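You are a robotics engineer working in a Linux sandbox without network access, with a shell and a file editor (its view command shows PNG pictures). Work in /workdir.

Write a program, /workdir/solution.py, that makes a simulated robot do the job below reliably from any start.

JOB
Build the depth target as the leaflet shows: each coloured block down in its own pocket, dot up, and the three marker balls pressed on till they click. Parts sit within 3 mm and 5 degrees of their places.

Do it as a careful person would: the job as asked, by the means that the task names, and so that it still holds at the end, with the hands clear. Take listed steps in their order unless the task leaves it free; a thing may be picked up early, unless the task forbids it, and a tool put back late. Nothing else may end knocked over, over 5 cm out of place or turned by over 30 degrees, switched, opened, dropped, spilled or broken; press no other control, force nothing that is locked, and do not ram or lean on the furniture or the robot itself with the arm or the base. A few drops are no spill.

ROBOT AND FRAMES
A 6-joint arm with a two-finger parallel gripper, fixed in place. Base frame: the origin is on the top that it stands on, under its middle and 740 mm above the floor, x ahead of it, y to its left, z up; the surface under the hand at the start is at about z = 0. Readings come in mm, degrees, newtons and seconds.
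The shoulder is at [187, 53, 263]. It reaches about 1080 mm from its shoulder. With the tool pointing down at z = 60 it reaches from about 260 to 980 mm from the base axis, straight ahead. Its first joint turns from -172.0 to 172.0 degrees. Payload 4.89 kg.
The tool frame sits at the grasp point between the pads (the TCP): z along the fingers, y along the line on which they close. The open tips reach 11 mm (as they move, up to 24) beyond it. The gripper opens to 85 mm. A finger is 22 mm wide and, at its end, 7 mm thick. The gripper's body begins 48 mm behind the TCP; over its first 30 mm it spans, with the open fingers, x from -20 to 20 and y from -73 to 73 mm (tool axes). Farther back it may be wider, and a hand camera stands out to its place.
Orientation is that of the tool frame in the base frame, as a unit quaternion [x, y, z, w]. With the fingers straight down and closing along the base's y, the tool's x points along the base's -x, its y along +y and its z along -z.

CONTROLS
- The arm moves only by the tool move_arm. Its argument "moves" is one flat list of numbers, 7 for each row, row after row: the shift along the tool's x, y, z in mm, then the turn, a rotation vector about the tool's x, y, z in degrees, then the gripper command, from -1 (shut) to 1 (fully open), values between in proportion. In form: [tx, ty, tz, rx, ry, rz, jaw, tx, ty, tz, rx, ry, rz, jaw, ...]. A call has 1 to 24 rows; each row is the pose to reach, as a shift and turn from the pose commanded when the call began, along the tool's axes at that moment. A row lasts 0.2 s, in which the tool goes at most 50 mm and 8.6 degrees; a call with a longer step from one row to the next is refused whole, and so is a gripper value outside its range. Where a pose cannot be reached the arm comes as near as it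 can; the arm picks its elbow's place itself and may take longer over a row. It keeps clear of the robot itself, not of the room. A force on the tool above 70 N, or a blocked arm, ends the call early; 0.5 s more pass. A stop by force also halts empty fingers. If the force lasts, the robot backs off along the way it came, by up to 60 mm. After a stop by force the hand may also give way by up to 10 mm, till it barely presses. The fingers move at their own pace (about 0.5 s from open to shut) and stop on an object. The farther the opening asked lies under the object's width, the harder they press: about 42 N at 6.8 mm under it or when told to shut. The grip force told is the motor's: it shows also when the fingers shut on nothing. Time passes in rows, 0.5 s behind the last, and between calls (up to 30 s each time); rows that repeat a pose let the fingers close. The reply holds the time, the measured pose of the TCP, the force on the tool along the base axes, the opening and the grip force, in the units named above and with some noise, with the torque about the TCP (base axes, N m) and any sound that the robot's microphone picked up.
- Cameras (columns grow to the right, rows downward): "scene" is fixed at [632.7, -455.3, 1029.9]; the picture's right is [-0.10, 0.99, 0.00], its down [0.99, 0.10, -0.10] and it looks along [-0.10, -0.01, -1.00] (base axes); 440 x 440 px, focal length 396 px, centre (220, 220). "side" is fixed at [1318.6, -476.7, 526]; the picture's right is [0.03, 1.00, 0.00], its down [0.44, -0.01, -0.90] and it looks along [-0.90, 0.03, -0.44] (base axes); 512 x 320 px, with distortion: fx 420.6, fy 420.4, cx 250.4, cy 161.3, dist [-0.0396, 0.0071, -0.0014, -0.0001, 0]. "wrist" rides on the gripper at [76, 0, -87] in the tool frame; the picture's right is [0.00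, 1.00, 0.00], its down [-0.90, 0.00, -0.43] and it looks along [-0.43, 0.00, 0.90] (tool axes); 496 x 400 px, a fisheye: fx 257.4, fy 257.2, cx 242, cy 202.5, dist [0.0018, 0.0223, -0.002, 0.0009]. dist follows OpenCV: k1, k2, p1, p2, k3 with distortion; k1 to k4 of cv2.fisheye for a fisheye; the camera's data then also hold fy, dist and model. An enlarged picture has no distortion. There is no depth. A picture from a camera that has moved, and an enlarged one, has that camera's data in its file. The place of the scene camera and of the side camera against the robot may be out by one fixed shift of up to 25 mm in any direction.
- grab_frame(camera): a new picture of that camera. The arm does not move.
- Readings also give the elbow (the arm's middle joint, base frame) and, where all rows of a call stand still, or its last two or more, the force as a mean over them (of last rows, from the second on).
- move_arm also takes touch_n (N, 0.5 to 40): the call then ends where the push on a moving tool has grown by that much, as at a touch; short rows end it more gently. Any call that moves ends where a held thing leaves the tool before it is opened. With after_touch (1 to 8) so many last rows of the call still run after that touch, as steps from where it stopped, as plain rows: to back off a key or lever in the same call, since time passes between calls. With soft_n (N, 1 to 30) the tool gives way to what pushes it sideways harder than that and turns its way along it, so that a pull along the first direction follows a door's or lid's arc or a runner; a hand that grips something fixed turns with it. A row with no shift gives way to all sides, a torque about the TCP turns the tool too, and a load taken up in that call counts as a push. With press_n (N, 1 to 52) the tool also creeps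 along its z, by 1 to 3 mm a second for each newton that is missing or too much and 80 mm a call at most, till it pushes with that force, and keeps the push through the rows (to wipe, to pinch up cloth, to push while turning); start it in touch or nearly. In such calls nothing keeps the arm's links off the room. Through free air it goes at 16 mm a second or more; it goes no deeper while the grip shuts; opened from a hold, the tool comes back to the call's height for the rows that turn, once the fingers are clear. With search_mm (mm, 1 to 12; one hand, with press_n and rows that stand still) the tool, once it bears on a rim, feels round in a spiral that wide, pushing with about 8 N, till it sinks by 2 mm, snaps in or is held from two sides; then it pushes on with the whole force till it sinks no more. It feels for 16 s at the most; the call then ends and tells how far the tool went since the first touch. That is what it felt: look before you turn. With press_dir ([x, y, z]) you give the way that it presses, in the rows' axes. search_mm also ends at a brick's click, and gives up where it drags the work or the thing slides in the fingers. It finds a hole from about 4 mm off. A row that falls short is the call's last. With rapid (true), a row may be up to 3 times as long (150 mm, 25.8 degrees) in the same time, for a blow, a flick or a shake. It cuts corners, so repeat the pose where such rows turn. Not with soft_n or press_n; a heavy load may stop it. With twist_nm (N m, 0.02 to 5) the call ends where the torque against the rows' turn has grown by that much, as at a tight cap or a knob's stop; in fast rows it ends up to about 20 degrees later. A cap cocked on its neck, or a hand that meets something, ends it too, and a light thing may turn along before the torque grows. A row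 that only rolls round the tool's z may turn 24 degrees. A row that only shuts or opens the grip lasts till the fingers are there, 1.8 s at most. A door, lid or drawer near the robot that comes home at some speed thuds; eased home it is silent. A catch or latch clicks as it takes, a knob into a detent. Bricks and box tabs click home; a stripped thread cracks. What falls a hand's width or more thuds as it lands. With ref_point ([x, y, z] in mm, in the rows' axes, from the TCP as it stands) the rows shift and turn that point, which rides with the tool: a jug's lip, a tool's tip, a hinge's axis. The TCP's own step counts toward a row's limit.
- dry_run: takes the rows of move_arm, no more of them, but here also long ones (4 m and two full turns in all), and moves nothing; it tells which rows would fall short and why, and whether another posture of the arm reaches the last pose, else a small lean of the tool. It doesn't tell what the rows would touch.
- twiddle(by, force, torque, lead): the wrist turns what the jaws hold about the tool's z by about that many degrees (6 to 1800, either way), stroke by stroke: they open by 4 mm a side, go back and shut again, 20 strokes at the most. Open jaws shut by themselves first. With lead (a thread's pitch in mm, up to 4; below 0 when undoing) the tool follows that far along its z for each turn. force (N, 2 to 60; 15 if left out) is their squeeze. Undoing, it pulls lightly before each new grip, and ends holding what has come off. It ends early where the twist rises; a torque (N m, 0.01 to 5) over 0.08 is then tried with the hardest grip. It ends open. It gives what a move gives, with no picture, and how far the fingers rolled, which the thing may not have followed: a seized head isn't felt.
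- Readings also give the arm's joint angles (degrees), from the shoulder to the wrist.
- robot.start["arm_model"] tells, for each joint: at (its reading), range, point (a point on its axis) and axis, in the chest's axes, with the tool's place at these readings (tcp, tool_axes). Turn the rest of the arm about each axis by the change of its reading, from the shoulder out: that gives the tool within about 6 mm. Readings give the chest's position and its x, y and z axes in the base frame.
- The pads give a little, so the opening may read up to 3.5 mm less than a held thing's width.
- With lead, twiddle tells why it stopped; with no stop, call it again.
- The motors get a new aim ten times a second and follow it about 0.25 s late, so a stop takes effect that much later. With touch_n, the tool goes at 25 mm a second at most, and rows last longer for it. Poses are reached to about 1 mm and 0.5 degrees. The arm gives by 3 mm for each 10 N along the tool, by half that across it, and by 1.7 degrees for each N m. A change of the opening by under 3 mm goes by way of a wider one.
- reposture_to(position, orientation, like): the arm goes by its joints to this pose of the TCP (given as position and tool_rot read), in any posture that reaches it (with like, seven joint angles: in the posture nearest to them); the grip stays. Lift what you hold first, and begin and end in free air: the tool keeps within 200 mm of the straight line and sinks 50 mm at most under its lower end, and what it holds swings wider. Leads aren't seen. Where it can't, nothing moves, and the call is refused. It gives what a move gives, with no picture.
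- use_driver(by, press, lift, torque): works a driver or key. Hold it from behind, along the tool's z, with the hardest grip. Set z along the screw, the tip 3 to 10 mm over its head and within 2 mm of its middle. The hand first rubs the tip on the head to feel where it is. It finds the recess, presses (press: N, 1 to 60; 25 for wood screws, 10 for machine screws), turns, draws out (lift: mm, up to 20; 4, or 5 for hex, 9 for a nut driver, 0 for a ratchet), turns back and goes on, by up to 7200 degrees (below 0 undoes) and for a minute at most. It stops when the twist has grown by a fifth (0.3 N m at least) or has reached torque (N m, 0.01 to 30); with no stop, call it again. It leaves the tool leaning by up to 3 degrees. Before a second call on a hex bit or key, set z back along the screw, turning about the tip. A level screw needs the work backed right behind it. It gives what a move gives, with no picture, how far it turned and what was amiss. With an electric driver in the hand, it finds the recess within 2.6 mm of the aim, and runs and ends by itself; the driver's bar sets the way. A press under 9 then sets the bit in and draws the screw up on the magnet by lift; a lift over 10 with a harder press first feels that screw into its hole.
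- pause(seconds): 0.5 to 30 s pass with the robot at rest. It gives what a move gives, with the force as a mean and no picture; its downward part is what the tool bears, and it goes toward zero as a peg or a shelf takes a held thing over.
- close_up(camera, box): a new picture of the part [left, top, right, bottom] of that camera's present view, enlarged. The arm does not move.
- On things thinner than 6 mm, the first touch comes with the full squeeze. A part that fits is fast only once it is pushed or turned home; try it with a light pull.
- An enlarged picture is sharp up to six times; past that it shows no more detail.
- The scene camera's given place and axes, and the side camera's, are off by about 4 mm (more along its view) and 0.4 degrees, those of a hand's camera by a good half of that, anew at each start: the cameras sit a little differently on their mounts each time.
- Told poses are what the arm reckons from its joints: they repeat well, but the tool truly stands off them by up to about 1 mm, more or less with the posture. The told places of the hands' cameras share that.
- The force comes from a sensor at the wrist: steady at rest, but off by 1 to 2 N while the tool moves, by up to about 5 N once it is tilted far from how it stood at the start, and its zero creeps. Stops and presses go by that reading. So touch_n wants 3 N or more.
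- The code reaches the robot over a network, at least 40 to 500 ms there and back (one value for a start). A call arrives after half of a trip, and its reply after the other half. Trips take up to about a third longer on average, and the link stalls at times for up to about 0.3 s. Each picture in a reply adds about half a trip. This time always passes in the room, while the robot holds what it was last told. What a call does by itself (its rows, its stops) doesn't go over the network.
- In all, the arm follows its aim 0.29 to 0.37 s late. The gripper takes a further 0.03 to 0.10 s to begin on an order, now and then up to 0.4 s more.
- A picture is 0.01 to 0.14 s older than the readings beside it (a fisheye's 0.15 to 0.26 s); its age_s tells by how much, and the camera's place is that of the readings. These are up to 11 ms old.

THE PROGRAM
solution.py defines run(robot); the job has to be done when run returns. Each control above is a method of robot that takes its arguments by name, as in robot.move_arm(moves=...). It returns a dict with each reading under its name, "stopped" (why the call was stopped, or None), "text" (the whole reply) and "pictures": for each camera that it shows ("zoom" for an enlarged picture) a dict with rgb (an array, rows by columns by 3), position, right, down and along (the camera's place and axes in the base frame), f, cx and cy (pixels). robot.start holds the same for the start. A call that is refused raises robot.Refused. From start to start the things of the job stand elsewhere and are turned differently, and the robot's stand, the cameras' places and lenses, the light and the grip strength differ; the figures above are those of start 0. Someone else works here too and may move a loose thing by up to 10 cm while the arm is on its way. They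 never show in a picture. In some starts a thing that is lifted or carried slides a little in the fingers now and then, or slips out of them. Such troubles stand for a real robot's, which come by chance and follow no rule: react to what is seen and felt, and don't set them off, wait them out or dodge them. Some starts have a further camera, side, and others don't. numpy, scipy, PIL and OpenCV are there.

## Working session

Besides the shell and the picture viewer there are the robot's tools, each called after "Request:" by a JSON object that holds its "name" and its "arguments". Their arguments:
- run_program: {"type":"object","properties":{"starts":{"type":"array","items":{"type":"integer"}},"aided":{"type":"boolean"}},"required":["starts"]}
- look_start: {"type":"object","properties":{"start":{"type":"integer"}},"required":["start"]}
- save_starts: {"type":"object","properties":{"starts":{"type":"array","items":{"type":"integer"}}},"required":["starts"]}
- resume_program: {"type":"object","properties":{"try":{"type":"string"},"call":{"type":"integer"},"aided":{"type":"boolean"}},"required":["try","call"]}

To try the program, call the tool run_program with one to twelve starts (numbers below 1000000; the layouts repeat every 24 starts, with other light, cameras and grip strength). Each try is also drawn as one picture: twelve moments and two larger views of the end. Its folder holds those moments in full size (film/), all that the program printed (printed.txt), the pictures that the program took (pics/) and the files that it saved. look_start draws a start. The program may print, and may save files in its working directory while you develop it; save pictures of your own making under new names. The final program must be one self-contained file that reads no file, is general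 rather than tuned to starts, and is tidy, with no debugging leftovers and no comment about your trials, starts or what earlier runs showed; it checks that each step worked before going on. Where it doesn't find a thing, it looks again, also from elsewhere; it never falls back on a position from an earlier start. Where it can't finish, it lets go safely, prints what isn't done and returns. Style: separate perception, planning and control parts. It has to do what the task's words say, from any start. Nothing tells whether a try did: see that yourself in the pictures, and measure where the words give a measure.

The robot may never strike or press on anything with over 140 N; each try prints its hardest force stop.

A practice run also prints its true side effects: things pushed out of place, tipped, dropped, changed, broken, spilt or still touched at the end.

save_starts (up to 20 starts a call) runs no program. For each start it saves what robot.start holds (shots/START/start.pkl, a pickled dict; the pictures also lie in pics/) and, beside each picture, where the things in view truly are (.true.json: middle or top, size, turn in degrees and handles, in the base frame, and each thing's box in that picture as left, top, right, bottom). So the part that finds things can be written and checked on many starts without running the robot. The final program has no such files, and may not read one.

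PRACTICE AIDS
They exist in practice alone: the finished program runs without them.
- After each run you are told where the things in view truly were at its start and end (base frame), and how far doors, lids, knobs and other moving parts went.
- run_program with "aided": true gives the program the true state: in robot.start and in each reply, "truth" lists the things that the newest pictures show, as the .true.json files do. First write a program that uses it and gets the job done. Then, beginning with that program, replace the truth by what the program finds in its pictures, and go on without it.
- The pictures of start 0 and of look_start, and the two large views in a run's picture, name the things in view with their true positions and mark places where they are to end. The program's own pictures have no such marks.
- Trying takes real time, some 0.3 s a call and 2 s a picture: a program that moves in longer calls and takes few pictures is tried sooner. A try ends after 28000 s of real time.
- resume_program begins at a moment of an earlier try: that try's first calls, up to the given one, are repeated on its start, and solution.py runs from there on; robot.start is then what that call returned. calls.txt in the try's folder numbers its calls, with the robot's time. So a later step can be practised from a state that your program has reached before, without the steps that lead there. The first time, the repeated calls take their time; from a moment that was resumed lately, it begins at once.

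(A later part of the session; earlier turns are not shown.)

```bash
cd /workdir && ls -la . src dev && wc -l src/*.py && cat src/00_head.py src/10_geometry.py src/20_kit.py
```

```text
.:
total 1268
drwxr-xr-x  8 agent agent    4096 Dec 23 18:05 .
drwxr-xr-x 22 root  root     4096 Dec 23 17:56 ..
drwxr-xr-x  2 agent agent    4096 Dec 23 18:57 dev
-rw-r--r--  1 agent agent 1232564 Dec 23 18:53 m.png
drwxr-xr-x  2 agent agent    4096 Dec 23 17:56 pics
drwxr-xr-x 18 agent agent    4096 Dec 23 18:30 runs
drwxr-xr-x 26 agent agent    4096 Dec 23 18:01 shots
-rw-r--r--  1 agent agent   32316 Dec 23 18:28 solution.py
drwxr-xr-x  2 agent agent    4096 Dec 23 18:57 src
drwxr-xr-x  3 agent agent    4096 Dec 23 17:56 start0

dev:
total 13120
drwxr-xr-x 2 agent agent     4096 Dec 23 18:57 .
drwxr-xr-x 8 agent agent     4096 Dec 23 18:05 ..
-rw-r--r-- 1 agent agent     2769 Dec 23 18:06 basic.py
-rw-r--r-- 1 agent agent     8940 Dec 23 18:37 blk.pkl
-rw-r--r-- 1 agent agent      303 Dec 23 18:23 build.py
-rw-r--r-- 1 agent agent     3547 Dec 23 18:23 collect.py
-rw-r--r-- 1 agent agent     1265 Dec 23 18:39 env.py
-rw-r--r-- 1 agent agent     5591 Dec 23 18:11 fitplate.py
-rw-r--r-- 1 agent agent      490 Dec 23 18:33 look.py
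-rw-r--r-- 1 agent agent      852 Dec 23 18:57 mkworlds.py
-rw-r--r-- 1 agent agent      564 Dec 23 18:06 mont.py
-rw-r--r-- 1 agent agent 13294458 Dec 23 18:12 platecams.pkl
-rw-r--r-- 1 agent agent      790 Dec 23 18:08 rect.py
-rw-r--r-- 1 agent agent     1114 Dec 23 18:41 t_blk.py
-rw-r--r-- 1 agent agent      700 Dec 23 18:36 t_cal.py
-rw-r--r-- 1 agent agent     1726 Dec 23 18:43 t_col.py
-rw-r--r-- 1 agent agent     1235 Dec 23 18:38 t_dot.py
-rw-r--r-- 1 agent agent      987 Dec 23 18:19 t_hand.py
-rw-r--r-- 1 agent agent      516 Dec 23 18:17 t_kin.py
-rw-r--r-- 1 agent agent     1389 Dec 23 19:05 t_plan.py
-rw-r--r-- 1 agent agent     1352 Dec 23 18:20 t_room.py
-rw-r--r-- 1 agent agent      933 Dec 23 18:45 t_scene.py
-rw-r--r-- 1 agent agent     1701 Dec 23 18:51 t_surv.py
-rw-r--r-- 1 agent agent      548 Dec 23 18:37 t_z.py
-rw-r--r-- 1 agent agent      692 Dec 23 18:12 tips.py
-rw-r--r-- 1 agent agent    24861 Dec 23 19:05 worlds.pkl

src:
total 96
drwxr-xr-x 2 agent agent  4096 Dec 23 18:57 .
drwxr-xr-x 8 agent agent  4096 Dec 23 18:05 ..
-rw-r--r-- 1 agent agent   591 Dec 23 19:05 00_head.py
-rw-r--r-- 1 agent agent  6021 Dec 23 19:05 10_geometry.py
-rw-r--r-- 1 agent agent 12126 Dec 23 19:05 20_kit.py
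-rw-r--r-- 1 agent agent  4403 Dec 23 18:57 30_robot.py
-rw-r--r-- 1 agent agent  8739 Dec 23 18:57 40_views.py
-rw-r--r-- 1 agent agent  8034 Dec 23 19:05 44_blocks.py
-rw-r--r-- 1 agent agent 12219 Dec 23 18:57 46_survey.py
-rw-r--r-- 1 agent agent  5556 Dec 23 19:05 50_routes.py
-rw-r--r-- 1 agent agent 11338 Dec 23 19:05 54_grasps.py
-rw-r--r-- 1 agent agent  2113 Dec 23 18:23 60_control.py
   16 src/00_head.py
  159 src/10_geometry.py
  253 src/20_kit.py
   81 src/30_robot.py
  176 src/40_views.py
  142 src/44_blocks.py
  209 src/46_survey.py
  106 src/50_routes.py
  216 src/54_grasps.py
   54 src/60_control.py
 1412 total
"""Builds the depth target: eight keyed blocks into their pockets, then three marker balls onto their posts.

The file has these parts: geometry, the kit, the robot, perception, planning, control, and the job that uses them.
Lengths are in mm and angles in degrees; a pose is a 4 x 4 matrix in the base frame unless said otherwise.
"""
import functools
import heapq
import itertools
from dataclasses import dataclass, field

import cv2
import numpy as np
from numpy.lib.stride_tricks import sliding_window_view
from scipy import ndimage, sparse
from scipy.spatial.transform import Rotation


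# ======================================================================================================================
# Geometry
# ======================================================================================================================

X, Y, Z = np.eye(3)


def unit(v):
    v = np.asarray(v, float)
    return v / np.maximum(np.linalg.norm(v, axis=-1, keepdims=True), 1e-9)


def turn(vector):
    """Rotation matrix of a rotation vector."""
    return Rotation.from_rotvec(vector, degrees=True).as_matrix()


def spins(degrees):
    """Rotations about z."""
    return turn(np.outer(degrees, Z))


def turn_vector(matrix):
    return Rotation.from_matrix(matrix).as_rotvec(degrees=True)


def swing(a, b):
    """The shortest rotation that takes direction a to direction b."""
    return turn(unit(np.cross(a, b)) * angle(a, b))


def angle(a, b):
    return np.degrees(np.arccos(np.clip(np.sum(unit(a) * unit(b), axis=-1), -1, 1)))


def heading(v):
    return np.degrees(np.arctan2(v[..., 1], v[..., 0]))


def direction_at(azimuth, slant):
    return turn(Z * azimuth) @ turn(Y * slant) @ Z


def axis_directions(count):
    """Directions spread evenly over the sphere."""
    height = 1 - (2 * np.arange(count) + 1) / count
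    return spins(np.arange(count) * 137.508) @ X * np.sqrt(1 - height ** 2)[:, None] + np.outer(height, Z)


def wrap(degrees):
    return (degrees + 180) % 360 - 180


def pose(rotation=np.eye(3), position=(0, 0, 0)):
    rotation, position = np.asarray(rotation, float), np.asarray(position, float)
    result = np.zeros(np.broadcast_shapes(rotation.shape[:-2], position.shape[:-1]) + (4, 4))
    result[..., :3, :3], result[..., :3, 3], result[..., 3, 3] = rotation, position, 1
    return result


def level_pose(x, y, z, yaw):
    return pose(turn(Z * yaw), (x, y, z))


def shifted(frame, offset):
    """The pose moved along the base axes."""
    return pose(position=offset) @ frame


def inverse(frame):
    return np.linalg.inv(frame)


def carry(frame, points):
    """Points given in the frame, seen from outside it."""
    return np.asarray(points, float) @ frame[:3, :3].T + frame[:3, 3]


def difference(a, b):
    """Distance and angle between two poses."""
    return np.linalg.norm(a[:3, 3] - b[:3, 3]), np.linalg.norm(turn_vector(a[:3, :3].T @ b[:3, :3]))


def lean(frame):
    """How far the frame's z is from straight up."""
    return angle(frame[..., :3, 2], Z)


def grid(*axes):
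    return np.stack(np.meshgrid(*axes, indexing="ij"), axis=-1).reshape(-1, len(axes))


class Boxes:
    """A set of oriented boxes: the shape in which everything is checked for collisions and for blocking a view."""

    def __init__(self, frames=(), halves=()):
        self.frames = np.asarray(frames, float).reshape(-1, 4, 4)
        self.halves = np.asarray(halves, float).reshape(-1, 3)

    @staticmethod
    def between(low, high):
        low, high = np.asarray(low, float), np.asarray(high, float)
        return Boxes(pose(position=(low + high) / 2), abs(high - low) / 2)

    @staticmethod
    def bar(a, b, side, half_side, half_across, overhang=0.0):
        """A box from point a to point b, with its x along side."""
        a, b = np.asarray(a, float), np.asarray(b, float)
        along = unit(b - a)
        axes = np.column_stack([side, np.cross(along, side), along])
        return Boxes(pose(axes, (a + b) / 2), (half_side, half_across, np.linalg.norm(b - a) / 2 + overhang))

    def __add__(self, other):
        return Boxes(np.concatenate([self.frames, other.frames]), np.concatenate([self.halves, other.halves]))

    def at(self, frame):
        return Boxes(frame @ self.frames, self.halves)

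    def grown(self, margin):
        return Boxes(self.frames, self.halves + margin)

    def lowest(self):
        return (self.frames[:, 2, 3] - np.sum(abs(self.frames[:, 2, :3]) * self.halves, axis=1)).min()

    def distance(self, points):
        """Distance from each point to the nearest box."""
        local = np.einsum("...bi,bij->...bj", points[..., None, :] - self.frames[:, :3, 3], self.frames[:, :3, :3])
        return np.linalg.norm(np.maximum(abs(local) - self.halves, 0), axis=-1).min(axis=-1, initial=np.inf)

    def hide(self, eye, points):
        """Which points have a box between them and the eye."""
        axes = self.frames[:, :3, :3]
        start = np.einsum("bi,bij->bj", eye - self.frames[:, :3, 3], axes)
        ray = np.einsum("ni,bij->nbj", points - eye, axes)
        ray[abs(ray) < 1e-9] = 1e-9
        middle, spread = -start / ray, self.halves / abs(ray)
        enter, leave = (middle - spread).max(axis=2), (middle + spread).min(axis=2)
        return ((enter < leave) & (enter < 1) & (leave > 0)).any(axis=1)

    def gap(self, other, limit=40.0):
        """Smallest gap to the other boxes by separating axes, capped at the limit; below 0 they overlap."""
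        offset = self.frames[:, None, :3, 3] - other.frames[:, :3, 3]
        local = np.einsum("abi,bij->abj", offset, other.frames[:, :3, :3])
        reach = np.linalg.norm(self.halves, axis=1)[:, None] + limit
        mine, theirs = np.nonzero(np.linalg.norm(np.maximum(abs(local) - other.halves, 0), axis=2) < reach)
        if not len(mine):
            return limit
        a, b, t = other.halves[theirs], self.halves[mine], local[mine, theirs]
        r = other.frames[theirs, :3, :3].transpose(0, 2, 1) @ self.frames[mine, :3, :3]
        s, u, v = abs(r), [1, 2, 0], [2, 0, 1]
        faces_a = abs(t) - a - np.einsum("nij,nj->ni", s, b)
        faces_b = abs(np.einsum("nij,ni->nj", r, t)) - b - np.einsum("nij,ni->nj", s, a)
        edges = (abs(t[:, v, None] * r[:, u] - t[:, u, None] * r[:, v])
                 - a[:, u, None] * s[:, v] - a[:, v, None] * s[:, u]
                 - b[:, None, u] * s[:, :, v] - b[:, None, v] * s[:, :, u])
        edges = np.where(s < 0.999, edges / np.sqrt(np.maximum(1 - r * r, 1e-4)), -np.inf)
        return min(limit, np.hstack([faces_a, faces_b, edges.reshape(-1, 9)]).max(axis=1).min())


# ======================================================================================================================
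# The kit, as the leaflet shows it
# ======================================================================================================================

BLOCK_HALF, BLOCK_CUT, BLOCK_CHAMFER, DOT_RADIUS, DOT_CORE = 16.0, 11.0, 1.5, 6.5, 2.1
BALL_RADIUS, SOCKET_RADIUS, SOCKET_TOP, BALL_FOOT, BALL_LYING = 9.5, 7.5, 7.5, 18.5, 84.0
POCKET_HALF, POCKET_CUT, POCKET_DEPTH = 16.45, 11.35, 10.0
PLATE_HALF, PLATE_THICKNESS = np.array([125.0, 97.0]), 17.0
LABEL_LOW, LABEL_HIGH = np.array([-102.65, -87.15]), np.array([-17.35, -72.95])
POST_RADIUS, PIN_LENGTH = 6.0, 9.0
BOARD_HALF, BOARD_THICKNESS = np.array([310.0, 160.0]), 10.0
LEAFLET_HALF_WIDTH, LEAFLET_TOP, LEAFLET_DEPTH = 210.0, np.array([0.0, 141.0, 265.0]), 193.0

# The plate's frame lies in the middle of its top, with the label at its lower left.
# In the leaflet's order: colour, height, the pocket's middle, and the turn that takes the cut corner there from +x+y.
BLOCK_STEPS = (("red", 54, (-30, 30), -90), ("white", 66, (-90, 30), 0),
               ("yellow", 48, (90, 30), 180), ("blue", 60, (30, 30), 90),
               ("purple", 24, (-30, -30), 0), ("green", 36, (-90, -30), 90),
               ("teal", 30, (90, -30), -90), ("orange", 42, (30, -30), 180))
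POST_SHOULDERS = np.array([(-110, 83, 44), (110, 83, 29), (60, -83, 14)], float)


def keyed_square(half, cut):
    return np.array([(half, -half), (half, half - cut), (half - cut, half), (-half, half), (-half, -half)], float)


def rectangle(low, high):
    return np.array([low, (high[0], low[1]), high, (low[0], high[1])], float)


def raised(points, z):
    return np.column_stack([points, np.full(len(points), float(z))])


def along_sides(corners, spacing, inset):
    """Points along the sides of a closed polygon, with the sides' directions."""
    pieces = [along_line(a, b, spacing, inset) for a, b in zip(corners, np.roll(corners, -1, axis=0))]
    return tuple(np.concatenate(column) for column in zip(*pieces))


def along_line(a, b, spacing, inset):
    length, direction = np.linalg.norm(b - a), unit(b - a)
    steps = np.linspace(inset, length - inset, max(2, int(length / spacing)))
    return a + steps[:, None] * direction, np.tile(direction, (len(steps), 1))


def around(middle, u, v, radius, count):
    """Points on a circle, with its directions there."""
    t = np.arange(count)[:, None] * 2 * np.pi / count
    return middle + radius * (np.cos(t) * u + np.sin(t) * v), np.cos(t) * v - np.sin(t) * u


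def inside(polygon, points, margin):
    sides = unit(np.roll(polygon, -1, axis=0) - polygon)
    offset = points[:, None, :2] - polygon[:, :2]
    return (sides[:, 0] * offset[..., 1] - sides[:, 1] * offset[..., 0] > margin).all(axis=1)


def on_level(eye, points, z):
    """Where the rays from the eye through the points meet the level z."""
    return eye + (points - eye) * ((z - eye[2]) / (points[..., 2:] - eye[2]))


def joined(pieces):
    return tuple(np.concatenate(column) for column in zip(*pieces))


# Each shape gives the outline that an eye sees of it, in the shape's frame, as points, directions and signs.
# A sign of 1 says that the edge is brighter on its left, -1 on its right, 0 that this is not known.


class Block:
    """A square prism with one corner cut and a chamfered foot. Its frame lies in its middle, the dot towards +z."""

    def __init__(self, colour, height):
        self.colour, self.foot = colour, height / 2
        self.boxes = Boxes(pose(), (BLOCK_HALF, BLOCK_HALF, self.foot))
        section = keyed_square(BLOCK_HALF, BLOCK_CUT)
        top, shoulder = raised(section, self.foot), raised(section, BLOCK_CHAMFER - self.foot)
        sole = raised(section * (1 - BLOCK_CHAMFER / BLOCK_HALF), -self.foot)
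        self.corners = np.vstack([top, shoulder, sole])
        sides = unit(np.roll(top, -1, axis=0) - top)
        self.normals = np.vstack([np.cross(sides, Z), unit(np.cross(sides, shoulder - sole)), Z, -Z])
        self.offsets = (self.normals @ self.corners.T).max(axis=1)
        self.edges = []
        for k, following in zip(range(5), (1, 2, 3, 4, 0)):
            self.edges += [(top[k], top[following], (k, 10)), (top[following], shoulder[following], (k, following)),
                           (shoulder[k], shoulder[following], (k, k + 5)), (sole[k], sole[following], (k + 5, 11))]
        self.points, self.ways, self.faces = self.sampled(2.5)

    def sampled(self, spacing):
        """Points along the edges, with their directions and the two faces that meet there."""
        lines = [(*along_line(a, b, spacing, spacing / 2), faces) for a, b, faces in self.edges]
        return joined([(points, ways, np.tile(faces, (len(points), 1))) for points, ways, faces in lines])

    def facing(self, eye):
        """For each face, the sine of the angle under which the eye sees it."""
        return (eye @ self.normals.T - self.offsets) / np.linalg.norm(eye, axis=-1, keepdims=True)

    def shown(self, eye, faces):
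        """Which edges the eye sees: those of the contour, and those between two faces that are both in full view."""
        facing = self.facing(eye)[..., faces]
        front, back = facing.max(axis=-1), facing.min(axis=-1)
        return (front > 0) & ((back <= 0) | ((back > 0.1) & (faces[:, 1] != 11)))

    def outline(self, eye):
        seen = self.shown(eye, self.faces)
        return self.points[seen], self.ways[seen], np.zeros(seen.sum())


class Ball:
    """A sphere on a black socket. Its frame lies in the sphere's middle, with the socket towards -z."""

    colour, foot = "grey", BALL_FOOT
    boxes = Boxes.between((-BALL_RADIUS, -BALL_RADIUS, -BALL_FOOT), (BALL_RADIUS, BALL_RADIUS, BALL_RADIUS))
    corners = np.vstack([BALL_RADIUS * axis_directions(200), around(-BALL_FOOT * Z, X, Y, SOCKET_RADIUS, 24)[0]])

    def outline(self, eye):
        view = unit(eye)
        across = unit(np.cross(Z, view + 1e-6 * X))
        near = np.cross(across, Z)
        dip = BALL_RADIUS ** 2 / np.linalg.norm(eye)
        rim, rim_ways = around(dip * view, across, np.cross(view, across), np.sqrt(BALL_RADIUS ** 2 - dip ** 2), 40)
        at_socket = on_level(eye, rim, -SOCKET_TOP) if view[2] < 0 else rim
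        keep = (rim[:, 2] > -SOCKET_TOP) & ((view[2] >= 0) | (np.hypot(*at_socket.T[:2]) > SOCKET_RADIUS))
        base, base_ways = around(-BALL_FOOT * Z, near, across, SOCKET_RADIUS, 28)
        contour = (base @ near) * view[2] >= 0
        points, ways = joined([(base[contour], base_ways[contour] * np.sign(view[2])),
                               along_line(*(SOCKET_RADIUS * across - np.outer((BALL_FOOT, SOCKET_TOP), Z)), 1.5, 1.0),
                               along_line(*(-SOCKET_RADIUS * across - np.outer((SOCKET_TOP, BALL_FOOT), Z)), 1.5, 1.0)])
        clear = (np.linalg.norm(np.cross(unit(points - eye), eye), axis=1) > BALL_RADIUS + 0.8) | (view[2] < 0)
        radius = np.sqrt(BALL_RADIUS ** 2 - SOCKET_TOP ** 2) if view[2] > 0 else SOCKET_RADIUS
        neck, neck_ways = around(-SOCKET_TOP * Z, near, across, radius, 24)
        front = (neck @ view > dip) if view[2] > 0 else (neck @ near > 4)
        return joined([(rim[keep], rim_ways[keep], np.zeros(keep.sum())),
                       (neck[front], neck_ways[front], np.ones(front.sum())),
                       (points[clear], ways[clear], -np.ones(clear.sum()))])


class Plate:
    """The black plate with its white pocket floors, its label and its posts."""

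    pockets = [carry(level_pose(*middle, 0, yaw), raised(keyed_square(POCKET_HALF, POCKET_CUT), 0))
               for _, _, middle, yaw in BLOCK_STEPS]
    slab = Boxes.between((*-PLATE_HALF, -PLATE_THICKNESS), (*PLATE_HALF, 0))
    posts = [Boxes.between((x - POST_RADIUS, y - POST_RADIUS, 0), (x + POST_RADIUS, y + POST_RADIUS, z + PIN_LENGTH))
             for x, y, z in POST_SHOULDERS]

    def outline(self, eye):
        label, label_ways = along_sides(raised(rectangle(LABEL_LOW, LABEL_HIGH), 0), 3.0, 1.5)
        pieces = [(label, label_ways, np.ones(len(label)))]
        for pocket in self.pockets:
            rim, ways = along_sides(pocket, 3.0, 2.0)
            over_floor = inside(pocket, on_level(eye, rim, -POCKET_DEPTH), 0.4)
            pieces.append((rim[over_floor], ways[over_floor], np.ones(over_floor.sum())))
        border, ways = along_sides(raised(rectangle(-PLATE_HALF, PLATE_HALF), 0), 4.0, 3.0)
        far = np.cross(ways, eye - border)[:, 2] > 0
        border[~far, 2] = -PLATE_THICKNESS
        keep = far | (np.arange(len(far)) % 3 == 0)
        points, ways, signs = joined(pieces + [(border[keep], ways[keep], -np.ones(keep.sum()))])
        clear = ~sum(self.posts, Boxes()).grown(1.5).hide(eye, points)
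        return points[clear], ways[clear], signs[clear]


PLATE, BALL = Plate(), Ball()


def lowest(shape, frame):
    """Height of the lowest point of a block or a ball."""
    return frame[..., 2, 3] + (frame[..., 2, :3] @ shape.corners.T).min(axis=-1)


@dataclass(eq=False)
class Part:
    """A block or a ball, and where it was last seen."""
    name: str
    shape: object
    seat: np.ndarray
    post: Boxes = None
    frame: np.ndarray = None
    laid: bool = False
    fitted: bool = False

    @property
    def is_ball(self):
        return self.shape is BALL


def kit_parts():
    """The parts in the order of the leaflet, each with its seat in the plate's frame."""
    blocks = [Part(f"{colour} block", Block(colour, height), level_pose(*middle, height / 2 - POCKET_DEPTH, yaw))
              for colour, height, middle, yaw in BLOCK_STEPS]
    return blocks + [Part(f"ball for the {name} post", BALL, pose(position=shoulder + BALL_FOOT * Z), post)
                     for name, shoulder, post in zip(("tall", "middle", "short"), POST_SHOULDERS, PLATE.posts)]


@dataclass
class World:
    """What is known of the table. The board's frame lies on its top, the leaflet's in the middle of its foot."""
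    plate: np.ndarray = None
    board: np.ndarray = None
    leaflet: np.ndarray = None
    table: np.ndarray = None
    grey: np.ndarray = None
    parts: list = field(default_factory=kit_parts)

    def move_plate(self, frame):
        self.plate = frame
        for part in self.parts:
            if part.fitted:
                part.frame = frame @ part.seat

    def ground(self):
        boxes = Boxes.between((-2000, -2000, -200), (2000, 2000, 0))
        if self.board is not None:
            boxes += Boxes.between((*-BOARD_HALF - 1, -BOARD_THICKNESS), (*BOARD_HALF + 1, 0)).at(self.board)
        if self.plate is not None:
            boxes += PLATE.slab.at(self.plate)
        return boxes

    def things(self, without=None, without_post=None):
        """The posts and the parts."""
        posts = sum((post for post in PLATE.posts if post is not without_post), Boxes())
        boxes = Boxes() if self.plate is None else posts.at(self.plate)
        for part in self.parts:
            if part is not without and part.frame is not None:
                boxes += part.shape.boxes.at(part.frame)
        return boxes

    def panel(self):
        if self.leaflet is None:
            return Boxes()
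        return Boxes.bar(4 * Y, LEAFLET_TOP + 4 * Y, X, LEAFLET_HALF_WIDTH + 3, 6).at(self.leaflet)

    def room(self):
        """The robot's stand, the leaflet and the wall behind it."""
        if self.leaflet is None:
            return STAND
        base = Boxes.between((-LEAFLET_HALF_WIDTH, 0, 0), (LEAFLET_HALF_WIDTH, LEAFLET_DEPTH, 6))
        wall = Boxes.between((-2000, LEAFLET_DEPTH, 0), (2000, LEAFLET_DEPTH + 500, 2000))
        return STAND + self.panel() + (base + wall).at(self.leaflet)

    def obstacles(self, without=None):
        return self.ground() + self.things(without) + self.room()

    def level_at(self, point):
        """Height of the table, the board or the plate under a point."""
        for frame, half in ((self.plate, PLATE_HALF), (self.board, BOARD_HALF)):
            if np.all(abs(carry(inverse(frame), point)[:2]) < half):
                return frame[2, 3]
        return 0.0
```

```bash
cd /workdir && cat src/30_robot.py src/40_views.py src/44_blocks.py
```

```text
# ======================================================================================================================
# The robot
# ======================================================================================================================

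JAW_SPAN = 85.0
PAD_HALF_WIDTH, PAD_LENGTH = 11.0, 38.0
POINTING_DOWN = np.diag([1.0, -1.0, -1.0])
CAMERA_MOUNT = pose([[0, -0.9025, -0.4307], [1, 0, 0], [0, -0.4307, 0.9025]], (76, 0, -87))

SHOULDER = np.array([60.0, 0.0, 263.0])
UPPER_ARM, FOREARM, SIDE_OFFSET, WRIST_LINK, WRIST_TO_TCP = 425.0, 392.0, 134.0, 100.0, 242.0
JOINT_RANGE = np.array([[-168, 168], [-90, 108], [10, 158], [-60, 268], [20, 160], [-174.5, 174.5]], float)
JOINT_RESERVE = np.array([4, 4, 10, 4, 4, 4], float)

CAMERA_BODY = Boxes.between((38, -20, -135), (99, 20, -82))
STAND = (Boxes.between((-170, -220, 0), (162, 152, 106)) + Boxes.between((-25, -85, 100), (145, 85, 345))
         + Boxes.between((-125, -205, 100), (-35, -115, 1200)))


def tip_reach(opening):
    """How far the fingertips lie beyond the TCP at this opening."""
    return np.sqrt(57.5 ** 2 - (opening / 2 - 5.7) ** 2) - 33.0


@functools.cache
def hand_boxes(opening):
    """The gripper in the tool frame."""
    half, tip = opening / 2, tip_reach(opening)
    crank = np.radians(32.6) - np.arcsin((half - 5.7) / 57.5)
    boxes = Boxes.between((-16, -42, -105), (16, 42, -62)) + Boxes.between((-16, -24, -62), (16, 24, -48))
    boxes += Boxes.between((-40, -40, -185), (40, 40, -100)) + Boxes.between((-57, -19, -128), (-35, 19, -83))
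    for side in (-1, 1):
        knuckle = (0, side * (half + 25.5), tip - 51)
        elbow = (0, side * (30.6 + 31.8 * np.cos(crank)), -83.5 + 31.8 * np.sin(crank))
        boxes += Boxes.between((-PAD_HALF_WIDTH, side * half, tip - PAD_LENGTH),
                               (PAD_HALF_WIDTH, side * (half + 7.5), tip))
        boxes += Boxes.between((-8, side * (half + 7), tip - 44), (8, side * (half + 14), tip - 5))
        boxes += Boxes.bar((0, side * (half + 9), tip - 30), knuckle, X, 9, 6)
        boxes += Boxes.bar(knuckle, elbow, X, 14, 7, 6)
        boxes += Boxes.bar(elbow, (0, side * 30.6, -83.5), X, 14, 8, 6)
        boxes += Boxes.bar((0, side * (half + 7.5), tip - 44.5), (0, side * 13.2, -77.5), X, 19.5, 6, 6)
    return boxes


def joints_for(tool, reserve=0.0):
    """Joint angles, elbow up, for a tool pose; None where that is out of range or within the reserve of its ends."""
    wrist = tool[:3, 3] - WRIST_TO_TCP * tool[:3, 2] - SHOULDER
    radius = np.hypot(wrist[0], wrist[1])
    if radius < 1.5 * SIDE_OFFSET:
        return None
    base = np.arctan2(wrist[1], wrist[0]) - np.arcsin(SIDE_OFFSET / radius)
    outward, sideways = np.array([np.cos(base), np.sin(base), 0]), np.array([-np.sin(base), np.cos(base), 0])
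    pitch = np.arctan2(-tool[:3, 2] @ outward, -tool[2, 2])
    link = np.cos(pitch) * outward - np.sin(pitch) * Z
    roll = np.arctan2(-link @ tool[:3, 1], -link @ tool[:3, 0])
    out, up = (wrist - WRIST_LINK * link) @ outward, (wrist - WRIST_LINK * link)[2]
    bend = (out ** 2 + up ** 2 - UPPER_ARM ** 2 - FOREARM ** 2) / (2 * UPPER_ARM * FOREARM)
    if abs(bend) > 1:
        return None
    elbow = np.arccos(bend)
    shoulder = np.arctan2(out, up) - np.arctan2(FOREARM * np.sin(elbow), UPPER_ARM + FOREARM * bend)
    joints = np.degrees([base, shoulder, elbow, shoulder + elbow - pitch, np.arccos(tool[:3, 2] @ sideways), -roll])
    within = (joints >= JOINT_RANGE[:, 0] + reserve) & (joints <= JOINT_RANGE[:, 1] - reserve)
    return joints if within.all() else None


def arm_boxes(tool, joints):
    """The forearm and the wrist in the base frame."""
    base, shoulder, elbow, bend = np.radians(joints[:4])
    outward, sideways = np.array([np.cos(base), np.sin(base), 0]), np.array([-np.sin(base), np.cos(base), 0])
    pitch = shoulder + elbow - bend
    link = np.cos(pitch) * outward - np.sin(pitch) * Z
    last = tool[:3, 3] - WRIST_TO_TCP * tool[:3, 2]
    middle = last - WRIST_LINK * link
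    first = middle - 127 * sideways
    top = SHOULDER + 7 * sideways + UPPER_ARM * (np.sin(shoulder) * outward + np.cos(shoulder) * Z)
    return (Boxes.bar(top, first, sideways, 58, 50, 42) + Boxes.bar(first, middle, link, 42, 42, 42)
            + Boxes.bar(middle, last, sideways, 42, 42, 50)
            + Boxes.bar(last - 55 * tool[:3, 2], last + 60 * tool[:3, 2], link, 42, 42))



# ======================================================================================================================
# Perception: pictures and edge fitting
# ======================================================================================================================

EDGE_STEP, EDGE_CONTRAST = 0.7, 0.02


class Lens:
    """Maps points in a camera's frame to picture coordinates: a pinhole, or a fisheye where the data say so."""

    def __init__(self, picture):
        self.focal = np.array([picture["f"], picture.get("fy", picture["f"])], float)
        self.centre = np.array([picture["cx"], picture["cy"]], float)
        self.fisheye = picture["dist"] if picture.get("model") == "fisheye" else None
        self.size = np.array(picture["rgb"].shape[1::-1])

    def project(self, points):
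        if self.fisheye is None:
            return self.centre + self.focal * points[..., :2] / np.maximum(points[..., 2:], 1e-3)
        radius = np.maximum(np.linalg.norm(points[..., :2], axis=-1, keepdims=True), 1e-9)
        theta = np.minimum(np.arctan2(radius, points[..., 2:]), 1.5)
        bent = theta * np.polyval([*self.fisheye[::-1], 1], theta ** 2)
        return self.centre + self.focal * points[..., :2] * bent / radius


@dataclass
class Mount:
    """How a camera truly sits, in the frame of the place that is told for it."""
    error: np.ndarray = field(default_factory=pose)


class View:
    """A picture with its camera, and the hand as it stood in the way."""

    def __init__(self, picture, mount, hand=Boxes()):
        axes = Rotation.from_matrix(np.column_stack([picture[name] for name in ("right", "down", "along")]))
        self.told, self.mount, self.hand = pose(axes.as_matrix(), picture["position"]), mount, hand
        self.lens = Lens(picture)
        self.image = cv2.GaussianBlur(picture["rgb"].astype(np.float32), (0, 0), 0.7)

    @property
    def frame(self):
        return self.told @ self.mount.error

    @property
    def eye(self):
        return self.frame[:3, 3]

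    def project(self, points):
        return self.lens.project(carry(inverse(self.frame), points))

    def sees(self, points, blockers=Boxes()):
        pixels = self.project(points)
        seen = np.all((pixels > 3) & (pixels < self.lens.size - 3), axis=1)
        if self.lens.fisheye is not None:
            seen &= np.linalg.norm((pixels - self.lens.centre) / self.lens.focal, axis=1) < 1.08
        seen[seen] = ~(self.hand + blockers).hide(self.eye, points[seen])
        return seen

    def colours(self, pixels):
        """The picture's colours at a two-dimensional array of picture coordinates."""
        where = np.clip(pixels - 0.5, -9, 9999).astype(np.float32)
        return cv2.remap(self.image, where, None, cv2.INTER_LINEAR, borderMode=cv2.BORDER_REPLICATE)

    def outline(self, shape, frame, blockers):
        """The visible outline of a shape at a pose, in the base frame."""
        points, ways, signs = shape.outline(carry(inverse(frame), self.eye))
        points, ways = carry(frame, points), ways @ frame[:3, :3].T
        seen = self.sees(points, blockers) & (abs(np.sum(ways * unit(points - self.eye), axis=1)) < 0.97)
        return points[seen], ways[seen], signs[seen]


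@dataclass
class Edges:
    """Outline points, each with the direction across it, the offset of the picture's edge and how clear that is."""
    points: np.ndarray
    across: np.ndarray
    offset: np.ndarray
    clarity: np.ndarray
    scale: np.ndarray

    def equations(self, middle, reach):
        """Weighted rows and residuals for a shift and a turn (radians) about the middle."""
        miss = self.offset / (0.4 * reach + 0.3 / self.scale)
        weight = np.sqrt(self.clarity / (1 + miss ** 2) ** 2) / (0.1 * reach + 0.4 / self.scale)
        rows = np.hstack([self.across, np.cross(self.points - middle, self.across)])
        return rows * weight[:, None], self.offset * weight

    def agreement(self, tolerance):
        return self.clarity * np.exp(-0.5 * (self.offset / np.hypot(tolerance, 0.6 / self.scale)) ** 2)


def find_edges(view, shape, frame, blockers, reach):
    """Looks across the shape's outline, as far as the reach, for the nearest clear edge in the picture."""
    points, ways, signs = view.outline(shape, frame, blockers)
    across = unit(np.cross(ways, points - view.eye))
    if not len(points):
        return Edges(points, across, signs, signs, signs)
    pixels = view.project(points)
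    stride, along = view.project(points + across) - pixels, unit(view.project(points + ways) - pixels)
    scale = np.linalg.norm(stride, axis=1)
    count = int((reach * np.median(scale) + 1.5) / EDGE_STEP) + 2
    steps = np.arange(-count, count + 1) * EDGE_STEP
    line = pixels[:, None] + steps[:, None] * unit(stride)[:, None]
    profile = sum(view.colours(line + side * along[:, None]) for side in (-1.5, 0, 1.5)) / 3
    change = profile[:, 2:] - profile[:, :-2]
    strength = np.where(signs[:, None] == 0, np.linalg.norm(change, axis=2), signs[:, None] * change.sum(axis=2) / 1.7)
    before, here, after = strength[:, :-2], strength[:, 1:-1], strength[:, 2:]
    contrast = np.maximum(here, 0) / (profile[:, 2:-2].sum(axis=2) / 1.7 + 60)
    clarity = np.where((here >= before) & (here > after), contrast ** 2 / (contrast ** 2 + EDGE_CONTRAST ** 2), 0)
    offsets = steps[2:-2] + EDGE_STEP * np.clip((after - before) / np.maximum(4 * here - 2 * (before + after), 1e-6),
                                                -0.5, 0.5)
    merit = clarity * contrast ** 0.25 * np.exp(-(offsets / steps[-1]) ** 2)
    best = np.arange(len(points)), merit.argmax(axis=1)
    return Edges(points, across, offsets[best] / scale, clarity[best], scale)


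def nudged(frame, step):
    """The pose after a shift and a turn (radians) about its own origin, both along the base axes."""
    return pose(turn(np.degrees(step[3:])) @ frame[:3, :3], frame[:3, 3] + step[:3])


def departure(frame, expected, spread, axes=None):
    """Rows and residuals that tie a pose to the expected one, with a spread in mm and degrees along the axes."""
    rows = np.kron(np.eye(2), (expected if axes is None else axes)[:3, :3].T)
    rows /= (np.asarray(spread, float) * np.repeat([1, np.pi / 180], 3))[:, None]
    back = np.radians(turn_vector(expected[:3, :3] @ frame[:3, :3].T))
    return rows, rows @ np.concatenate([expected[:3, 3] - frame[:3, 3], back])


@dataclass
class Fit:
    """A pose found in pictures. The support is the share of the outline that the pictures bear out."""
    frame: np.ndarray
    support: float


def best_fit(fits):
    return max(fits, key=lambda fit: fit.support)


def support(shape, frame, views, blockers, tolerance=0.6):
    agreement = np.concatenate([find_edges(view, shape, frame, blockers, 1.0).agreement(tolerance) for view in views])
    return agreement.sum() / max(len(agreement), 20)


def fit_shape(shape, frame, views, blockers, reaches, spread=(10, 10, 10, 20, 20, 20), axes=None, tolerance=0.6):
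    """Moves the shape from the given pose until its outline lies on the edges in all views."""
    expected = frame
    for reach in reaches:
        equations = [find_edges(view, shape, frame, blockers, reach).equations(frame[:3, 3], reach) for view in views]
        rows, residuals = joined(equations + [departure(frame, expected, spread, axes)])
        frame = nudged(frame, np.linalg.solve(rows.T @ rows, rows.T @ residuals))
    return Fit(frame, support(shape, frame, views, blockers, tolerance))


def calibrate(mount, plate, views, blockers):
    """Finds how the hand's camera sits and where the plate lies, from views of the plate from several sides."""
    level = level_pose(*plate[:2, 3], BOARD_THICKNESS + PLATE_THICKNESS, heading(plate[:3, 0]))
    for reach in (6, 6, 4, 3, 2, 1.5, 1, 1, 1):
        equations = []
        for view in views:
            edges = find_edges(view, PLATE, plate, blockers, reach)
            rows, residuals = edges.equations(plate[:3, 3], reach)
            camera_rows = -edges.equations(view.eye, reach)[0] @ np.kron(np.eye(2), view.told[:3, :3])
            equations.append((np.hstack([rows, camera_rows]) / 4, residuals / 4))
        rows, residuals = departure(plate, level, (50, 50, 0.1, 0.5, 0.5, 20))
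        equations.append((np.hstack([rows, 0 * rows]), residuals))
        rows, residuals = departure(mount.error, pose(), (2, 2, 4, 0.3, 0.3, 0.3))
        equations.append((np.hstack([0 * rows, rows]), residuals))
        rows, residuals = joined(equations)
        step = np.linalg.solve(rows.T @ rows, rows.T @ residuals)
        plate, mount.error = nudged(plate, step[:6]), nudged(mount.error, step[6:])
    return Fit(plate, support(PLATE, plate, views, blockers))


# ======================================================================================================================
# Perception: the pose of a block or a ball
# ======================================================================================================================

PATCH_HALF, WAY_BINS = 70, 8
EDGE_HALO = ((1, 1.0), (3, 0.85), (5, 0.5), (7, 0.2))
SHIFTS = np.arange(-20, 21, 2)
OFFSETS = grid(np.arange(-16, 17, 2), np.arange(-16, 17, 2), np.arange(-16, 17, 2))
END_FOR_END = pose(turn(unit(X + Y) * 180))

# Turned end for end a block looks much the same, so only orientations with the dot's end up or level are tried.
BLOCK_ROTATIONS = np.concatenate(
    [swing(Z, axis) @ spins(np.arange(0, 360, 12)) for axis in axis_directions(260) if axis[2] > 0]
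    + [spins(np.arange(0, 360, 6))]
    + [spin @ turn(Y * 90) @ spins(np.arange(0, 360, 45)) for spin in spins(np.arange(0, 180, 4))])
BALL_ROTATIONS = np.array([np.eye(3), *(swing(Z, axis) for axis in axis_directions(150)),
                           *(spins(range(0, 360, 10)) @ turn(Y * BALL_LYING))])


def way_bins(ways):
    return np.rint(heading(ways) * WAY_BINS / 180).astype(int) % WAY_BINS


def edge_maps(image):
    """For each direction of an edge, how near each pixel is to a clear edge of that direction."""
    down, right = np.gradient(image, axis=(0, 1))
    ways = spins(np.arange(WAY_BINS) * 180 / WAY_BINS)[:, :2, 0].astype(np.float32)
    across = np.array([np.linalg.norm(down * cos - right * sin, axis=2) for cos, sin in ways])
    strongest = across.max(axis=0) + 1e-6
    contrast = strongest / (image.sum(axis=2) / 1.7 + 60)
    ridge = np.maximum(contrast - cv2.blur(contrast, (3, 3)), 0)
    clarity = ridge ** 2 / (ridge ** 2 + 0.005 ** 2)
    layers = [cv2.GaussianBlur(clarity * (layer / strongest) ** 10, (0, 0), 0.6) for layer in across]
    return np.array([np.max([share * cv2.dilate(layer, np.ones((size, size))) for size, share in EDGE_HALO], axis=0)
                     for layer in layers])


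class Patch:
    """What a view shows around a point, redrawn square to the line of sight at one pixel a mm."""

    def __init__(self, view, middle):
        self.sight, self.distance = unit(middle - view.eye), np.linalg.norm(middle - view.eye)
        right = unit(np.cross(view.frame[:3, 1], self.sight))
        self.axes = np.array([right, np.cross(self.sight, right), self.sight])
        steps = np.arange(-PATCH_HALF, PATCH_HALF, 0.5) - 0.25
        pixels = view.project(middle + grid(steps, steps)[:, ::-1] @ self.axes[:2]).reshape(len(steps), -1, 2)
        self.image = cv2.resize(view.colours(pixels), None, fx=0.5, fy=0.5, interpolation=cv2.INTER_AREA)

    def project(self, offsets):
        local = offsets @ self.axes.T
        return local[..., :2] * (self.distance / (self.distance + local[..., 2:]))

    def outlines(self, shape, rotations):
        """The shape's outlines at all orientations: which orientation each point belongs to, points and directions."""
        eyes = -self.distance * self.sight @ rotations
        if shape is BALL:
            pieces = [shape.outline(eye)[:2] for eye in eyes]
            which, points, ways = joined([(np.full(len(piece[0]), k), *piece) for k, piece in enumerate(pieces)])
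        else:
            points, ways, faces = shape.sampled(6.0)
            which, index = np.nonzero(shape.shown(eyes, faces))
            points, ways = points[index], ways[index]
        return which, *(np.einsum("nij,nj->ni", rotations[which], v) for v in (points, ways))

    def scores(self, shape, rotations):
        """How well the outline lies on edges, for each orientation (columns) at each of the OFFSETS (rows)."""
        which, points, ways = self.outlines(shape, rotations)
        ways = ways @ self.axes[:2].T
        weights = np.linalg.norm(ways, axis=1)
        weights /= np.bincount(which, weights)[which] ** 0.75
        windows = sliding_window_view(edge_maps(self.image), (np.ptp(SHIFTS) + 1,) * 2, axis=(1, 2))
        corner = np.rint(self.project(points)).astype(int) + PATCH_HALF + SHIFTS[0]
        cells = np.ravel_multi_index((way_bins(ways), corner[:, 1], corner[:, 0]), windows.shape[:3], mode="clip")
        cells, columns = np.unique(cells, return_inverse=True)
        under = windows[..., ::2, ::2][np.unravel_index(cells, windows.shape[:3])].reshape(len(cells), -1)
        by_shift = sparse.csr_matrix((weights.astype(np.float32), (which, columns))) @ under
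        right, down = (np.maximum(1 - abs(v[:, None] - SHIFTS) / 2, 0) for v in self.project(OFFSETS).T)
        blend = (down[:, :, None] * right[:, None, :]).reshape(len(OFFSETS), -1)
        return sparse.csr_matrix(blend.astype(np.float32)) @ by_shift.T


def likely_poses(shape, middle, views, count):
    """Distinct poses near the point at which the shape's outline lies on edges and nothing of it is under the table."""
    rotations = BALL_ROTATIONS if shape is BALL else BLOCK_ROTATIONS
    scores = sum(Patch(view, middle).scores(shape, rotations) for view in views)
    scores[lowest(shape, pose(rotations, middle)) + OFFSETS[:, 2:] < -3] = 0
    places, scores = scores.argmax(axis=0), scores.max(axis=0)
    for _ in range(count):
        best = scores.argmax()
        yield pose(rotations[best], middle + OFFSETS[places[best]])
        alike = np.einsum("rij,ij->r", rotations, rotations[best]) > 1 + 2 * np.cos(np.radians(17))
        scores[alike & (np.linalg.norm(OFFSETS[places] - OFFSETS[places[best]], axis=1) < 5)] = -1


def dot_vote(block, frame, views, blockers):
    """Above 0 where the views show that the dot is at the frame's +z, below 0 at its -z; 0 where no end is in view."""
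    spots = np.vstack([around(0 * Z, X, Y, radius, 8)[0] for radius in (0.5, (DOT_RADIUS + DOT_CORE) / 2)])
    vote = 0.0
    for view, end in itertools.product(views, (1, -1)):
        points = carry(frame, spots + end * block.foot * Z)
        facing = unit(view.eye - points[0]) @ frame[:3, 2] * end
        if facing > 0.25 and view.sees(points, blockers).all():
            core, ring = view.colours(view.project(points).reshape(2, -1, 2)).min(axis=2).mean(axis=1) + 5
            vote += facing * (end if core > 1.4 * ring else -end)
    return vote


def search_pose(shape, middle, views, blockers):
    """The pose of a block or a ball that lies in any way near the given point."""
    fits = [fit_shape(shape, frame, views, blockers, (2.5, 2, 1.5, 1, 1) if shape is BALL else (4, 3, 2, 1.5, 1))
            for frame in likely_poses(shape, middle, views, 10)]
    best = max(fits, key=lambda fit: fit.support + 0.05 * min(0, lowest(shape, fit.frame) + 2.5))
    if shape is BALL:
        axes = turn(Z * heading(best.frame[:3, 2])) @ turn(Y * lean(best.frame))
        return Fit(pose(axes, best.frame[:3, 3]), best.support)
    vote = dot_vote(shape, best.frame, views, blockers)
    ends = [end for end, sense in ((best.frame, 1), (best.frame @ END_FOR_END, -1)) if sense * vote >= 0]
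    return best_fit(fit_shape(shape, end @ pose(spin), views, blockers, (2, 1.5, 1, 1))
                    for end in ends for spin in spins((0, 90, 180, 270)))


def fit_held(shape, tool, held, views):
    """The pose of a part between the fingers, where it can only have slid along the pads or turned about their line."""
    loose = 10 if shape is BALL else 0.7
    spread = (4, 0.7, 4, loose, 12, loose)

    def fitted(frames):
        return best_fit(fit_shape(shape, frame, views, Boxes(), (3, 2, 1.5, 1, 1), spread, tool) for frame in frames)

    fit = fitted([tool @ held])
    if fit.support < 0.75:
        slid = fitted(tool @ pose(turn(Y * pitch) @ held[:3, :3], held[:3, 3] + (x, 0, z))
                      for x, z, pitch in grid((-5, 0, 5), (-4, 0, 5, 10), (-24, -12, 0, 12, 24)))
        fit = slid if slid.support > fit.support + 0.03 else fit
    return fit


def refit_plate(plate, views, blockers):
    """The plate near where it was."""
    return fit_shape(PLATE, plate, views, blockers, (5, 4, 3, 2, 1.5, 1), (10, 10, 0.5, 0.15, 0.15, 5))
```

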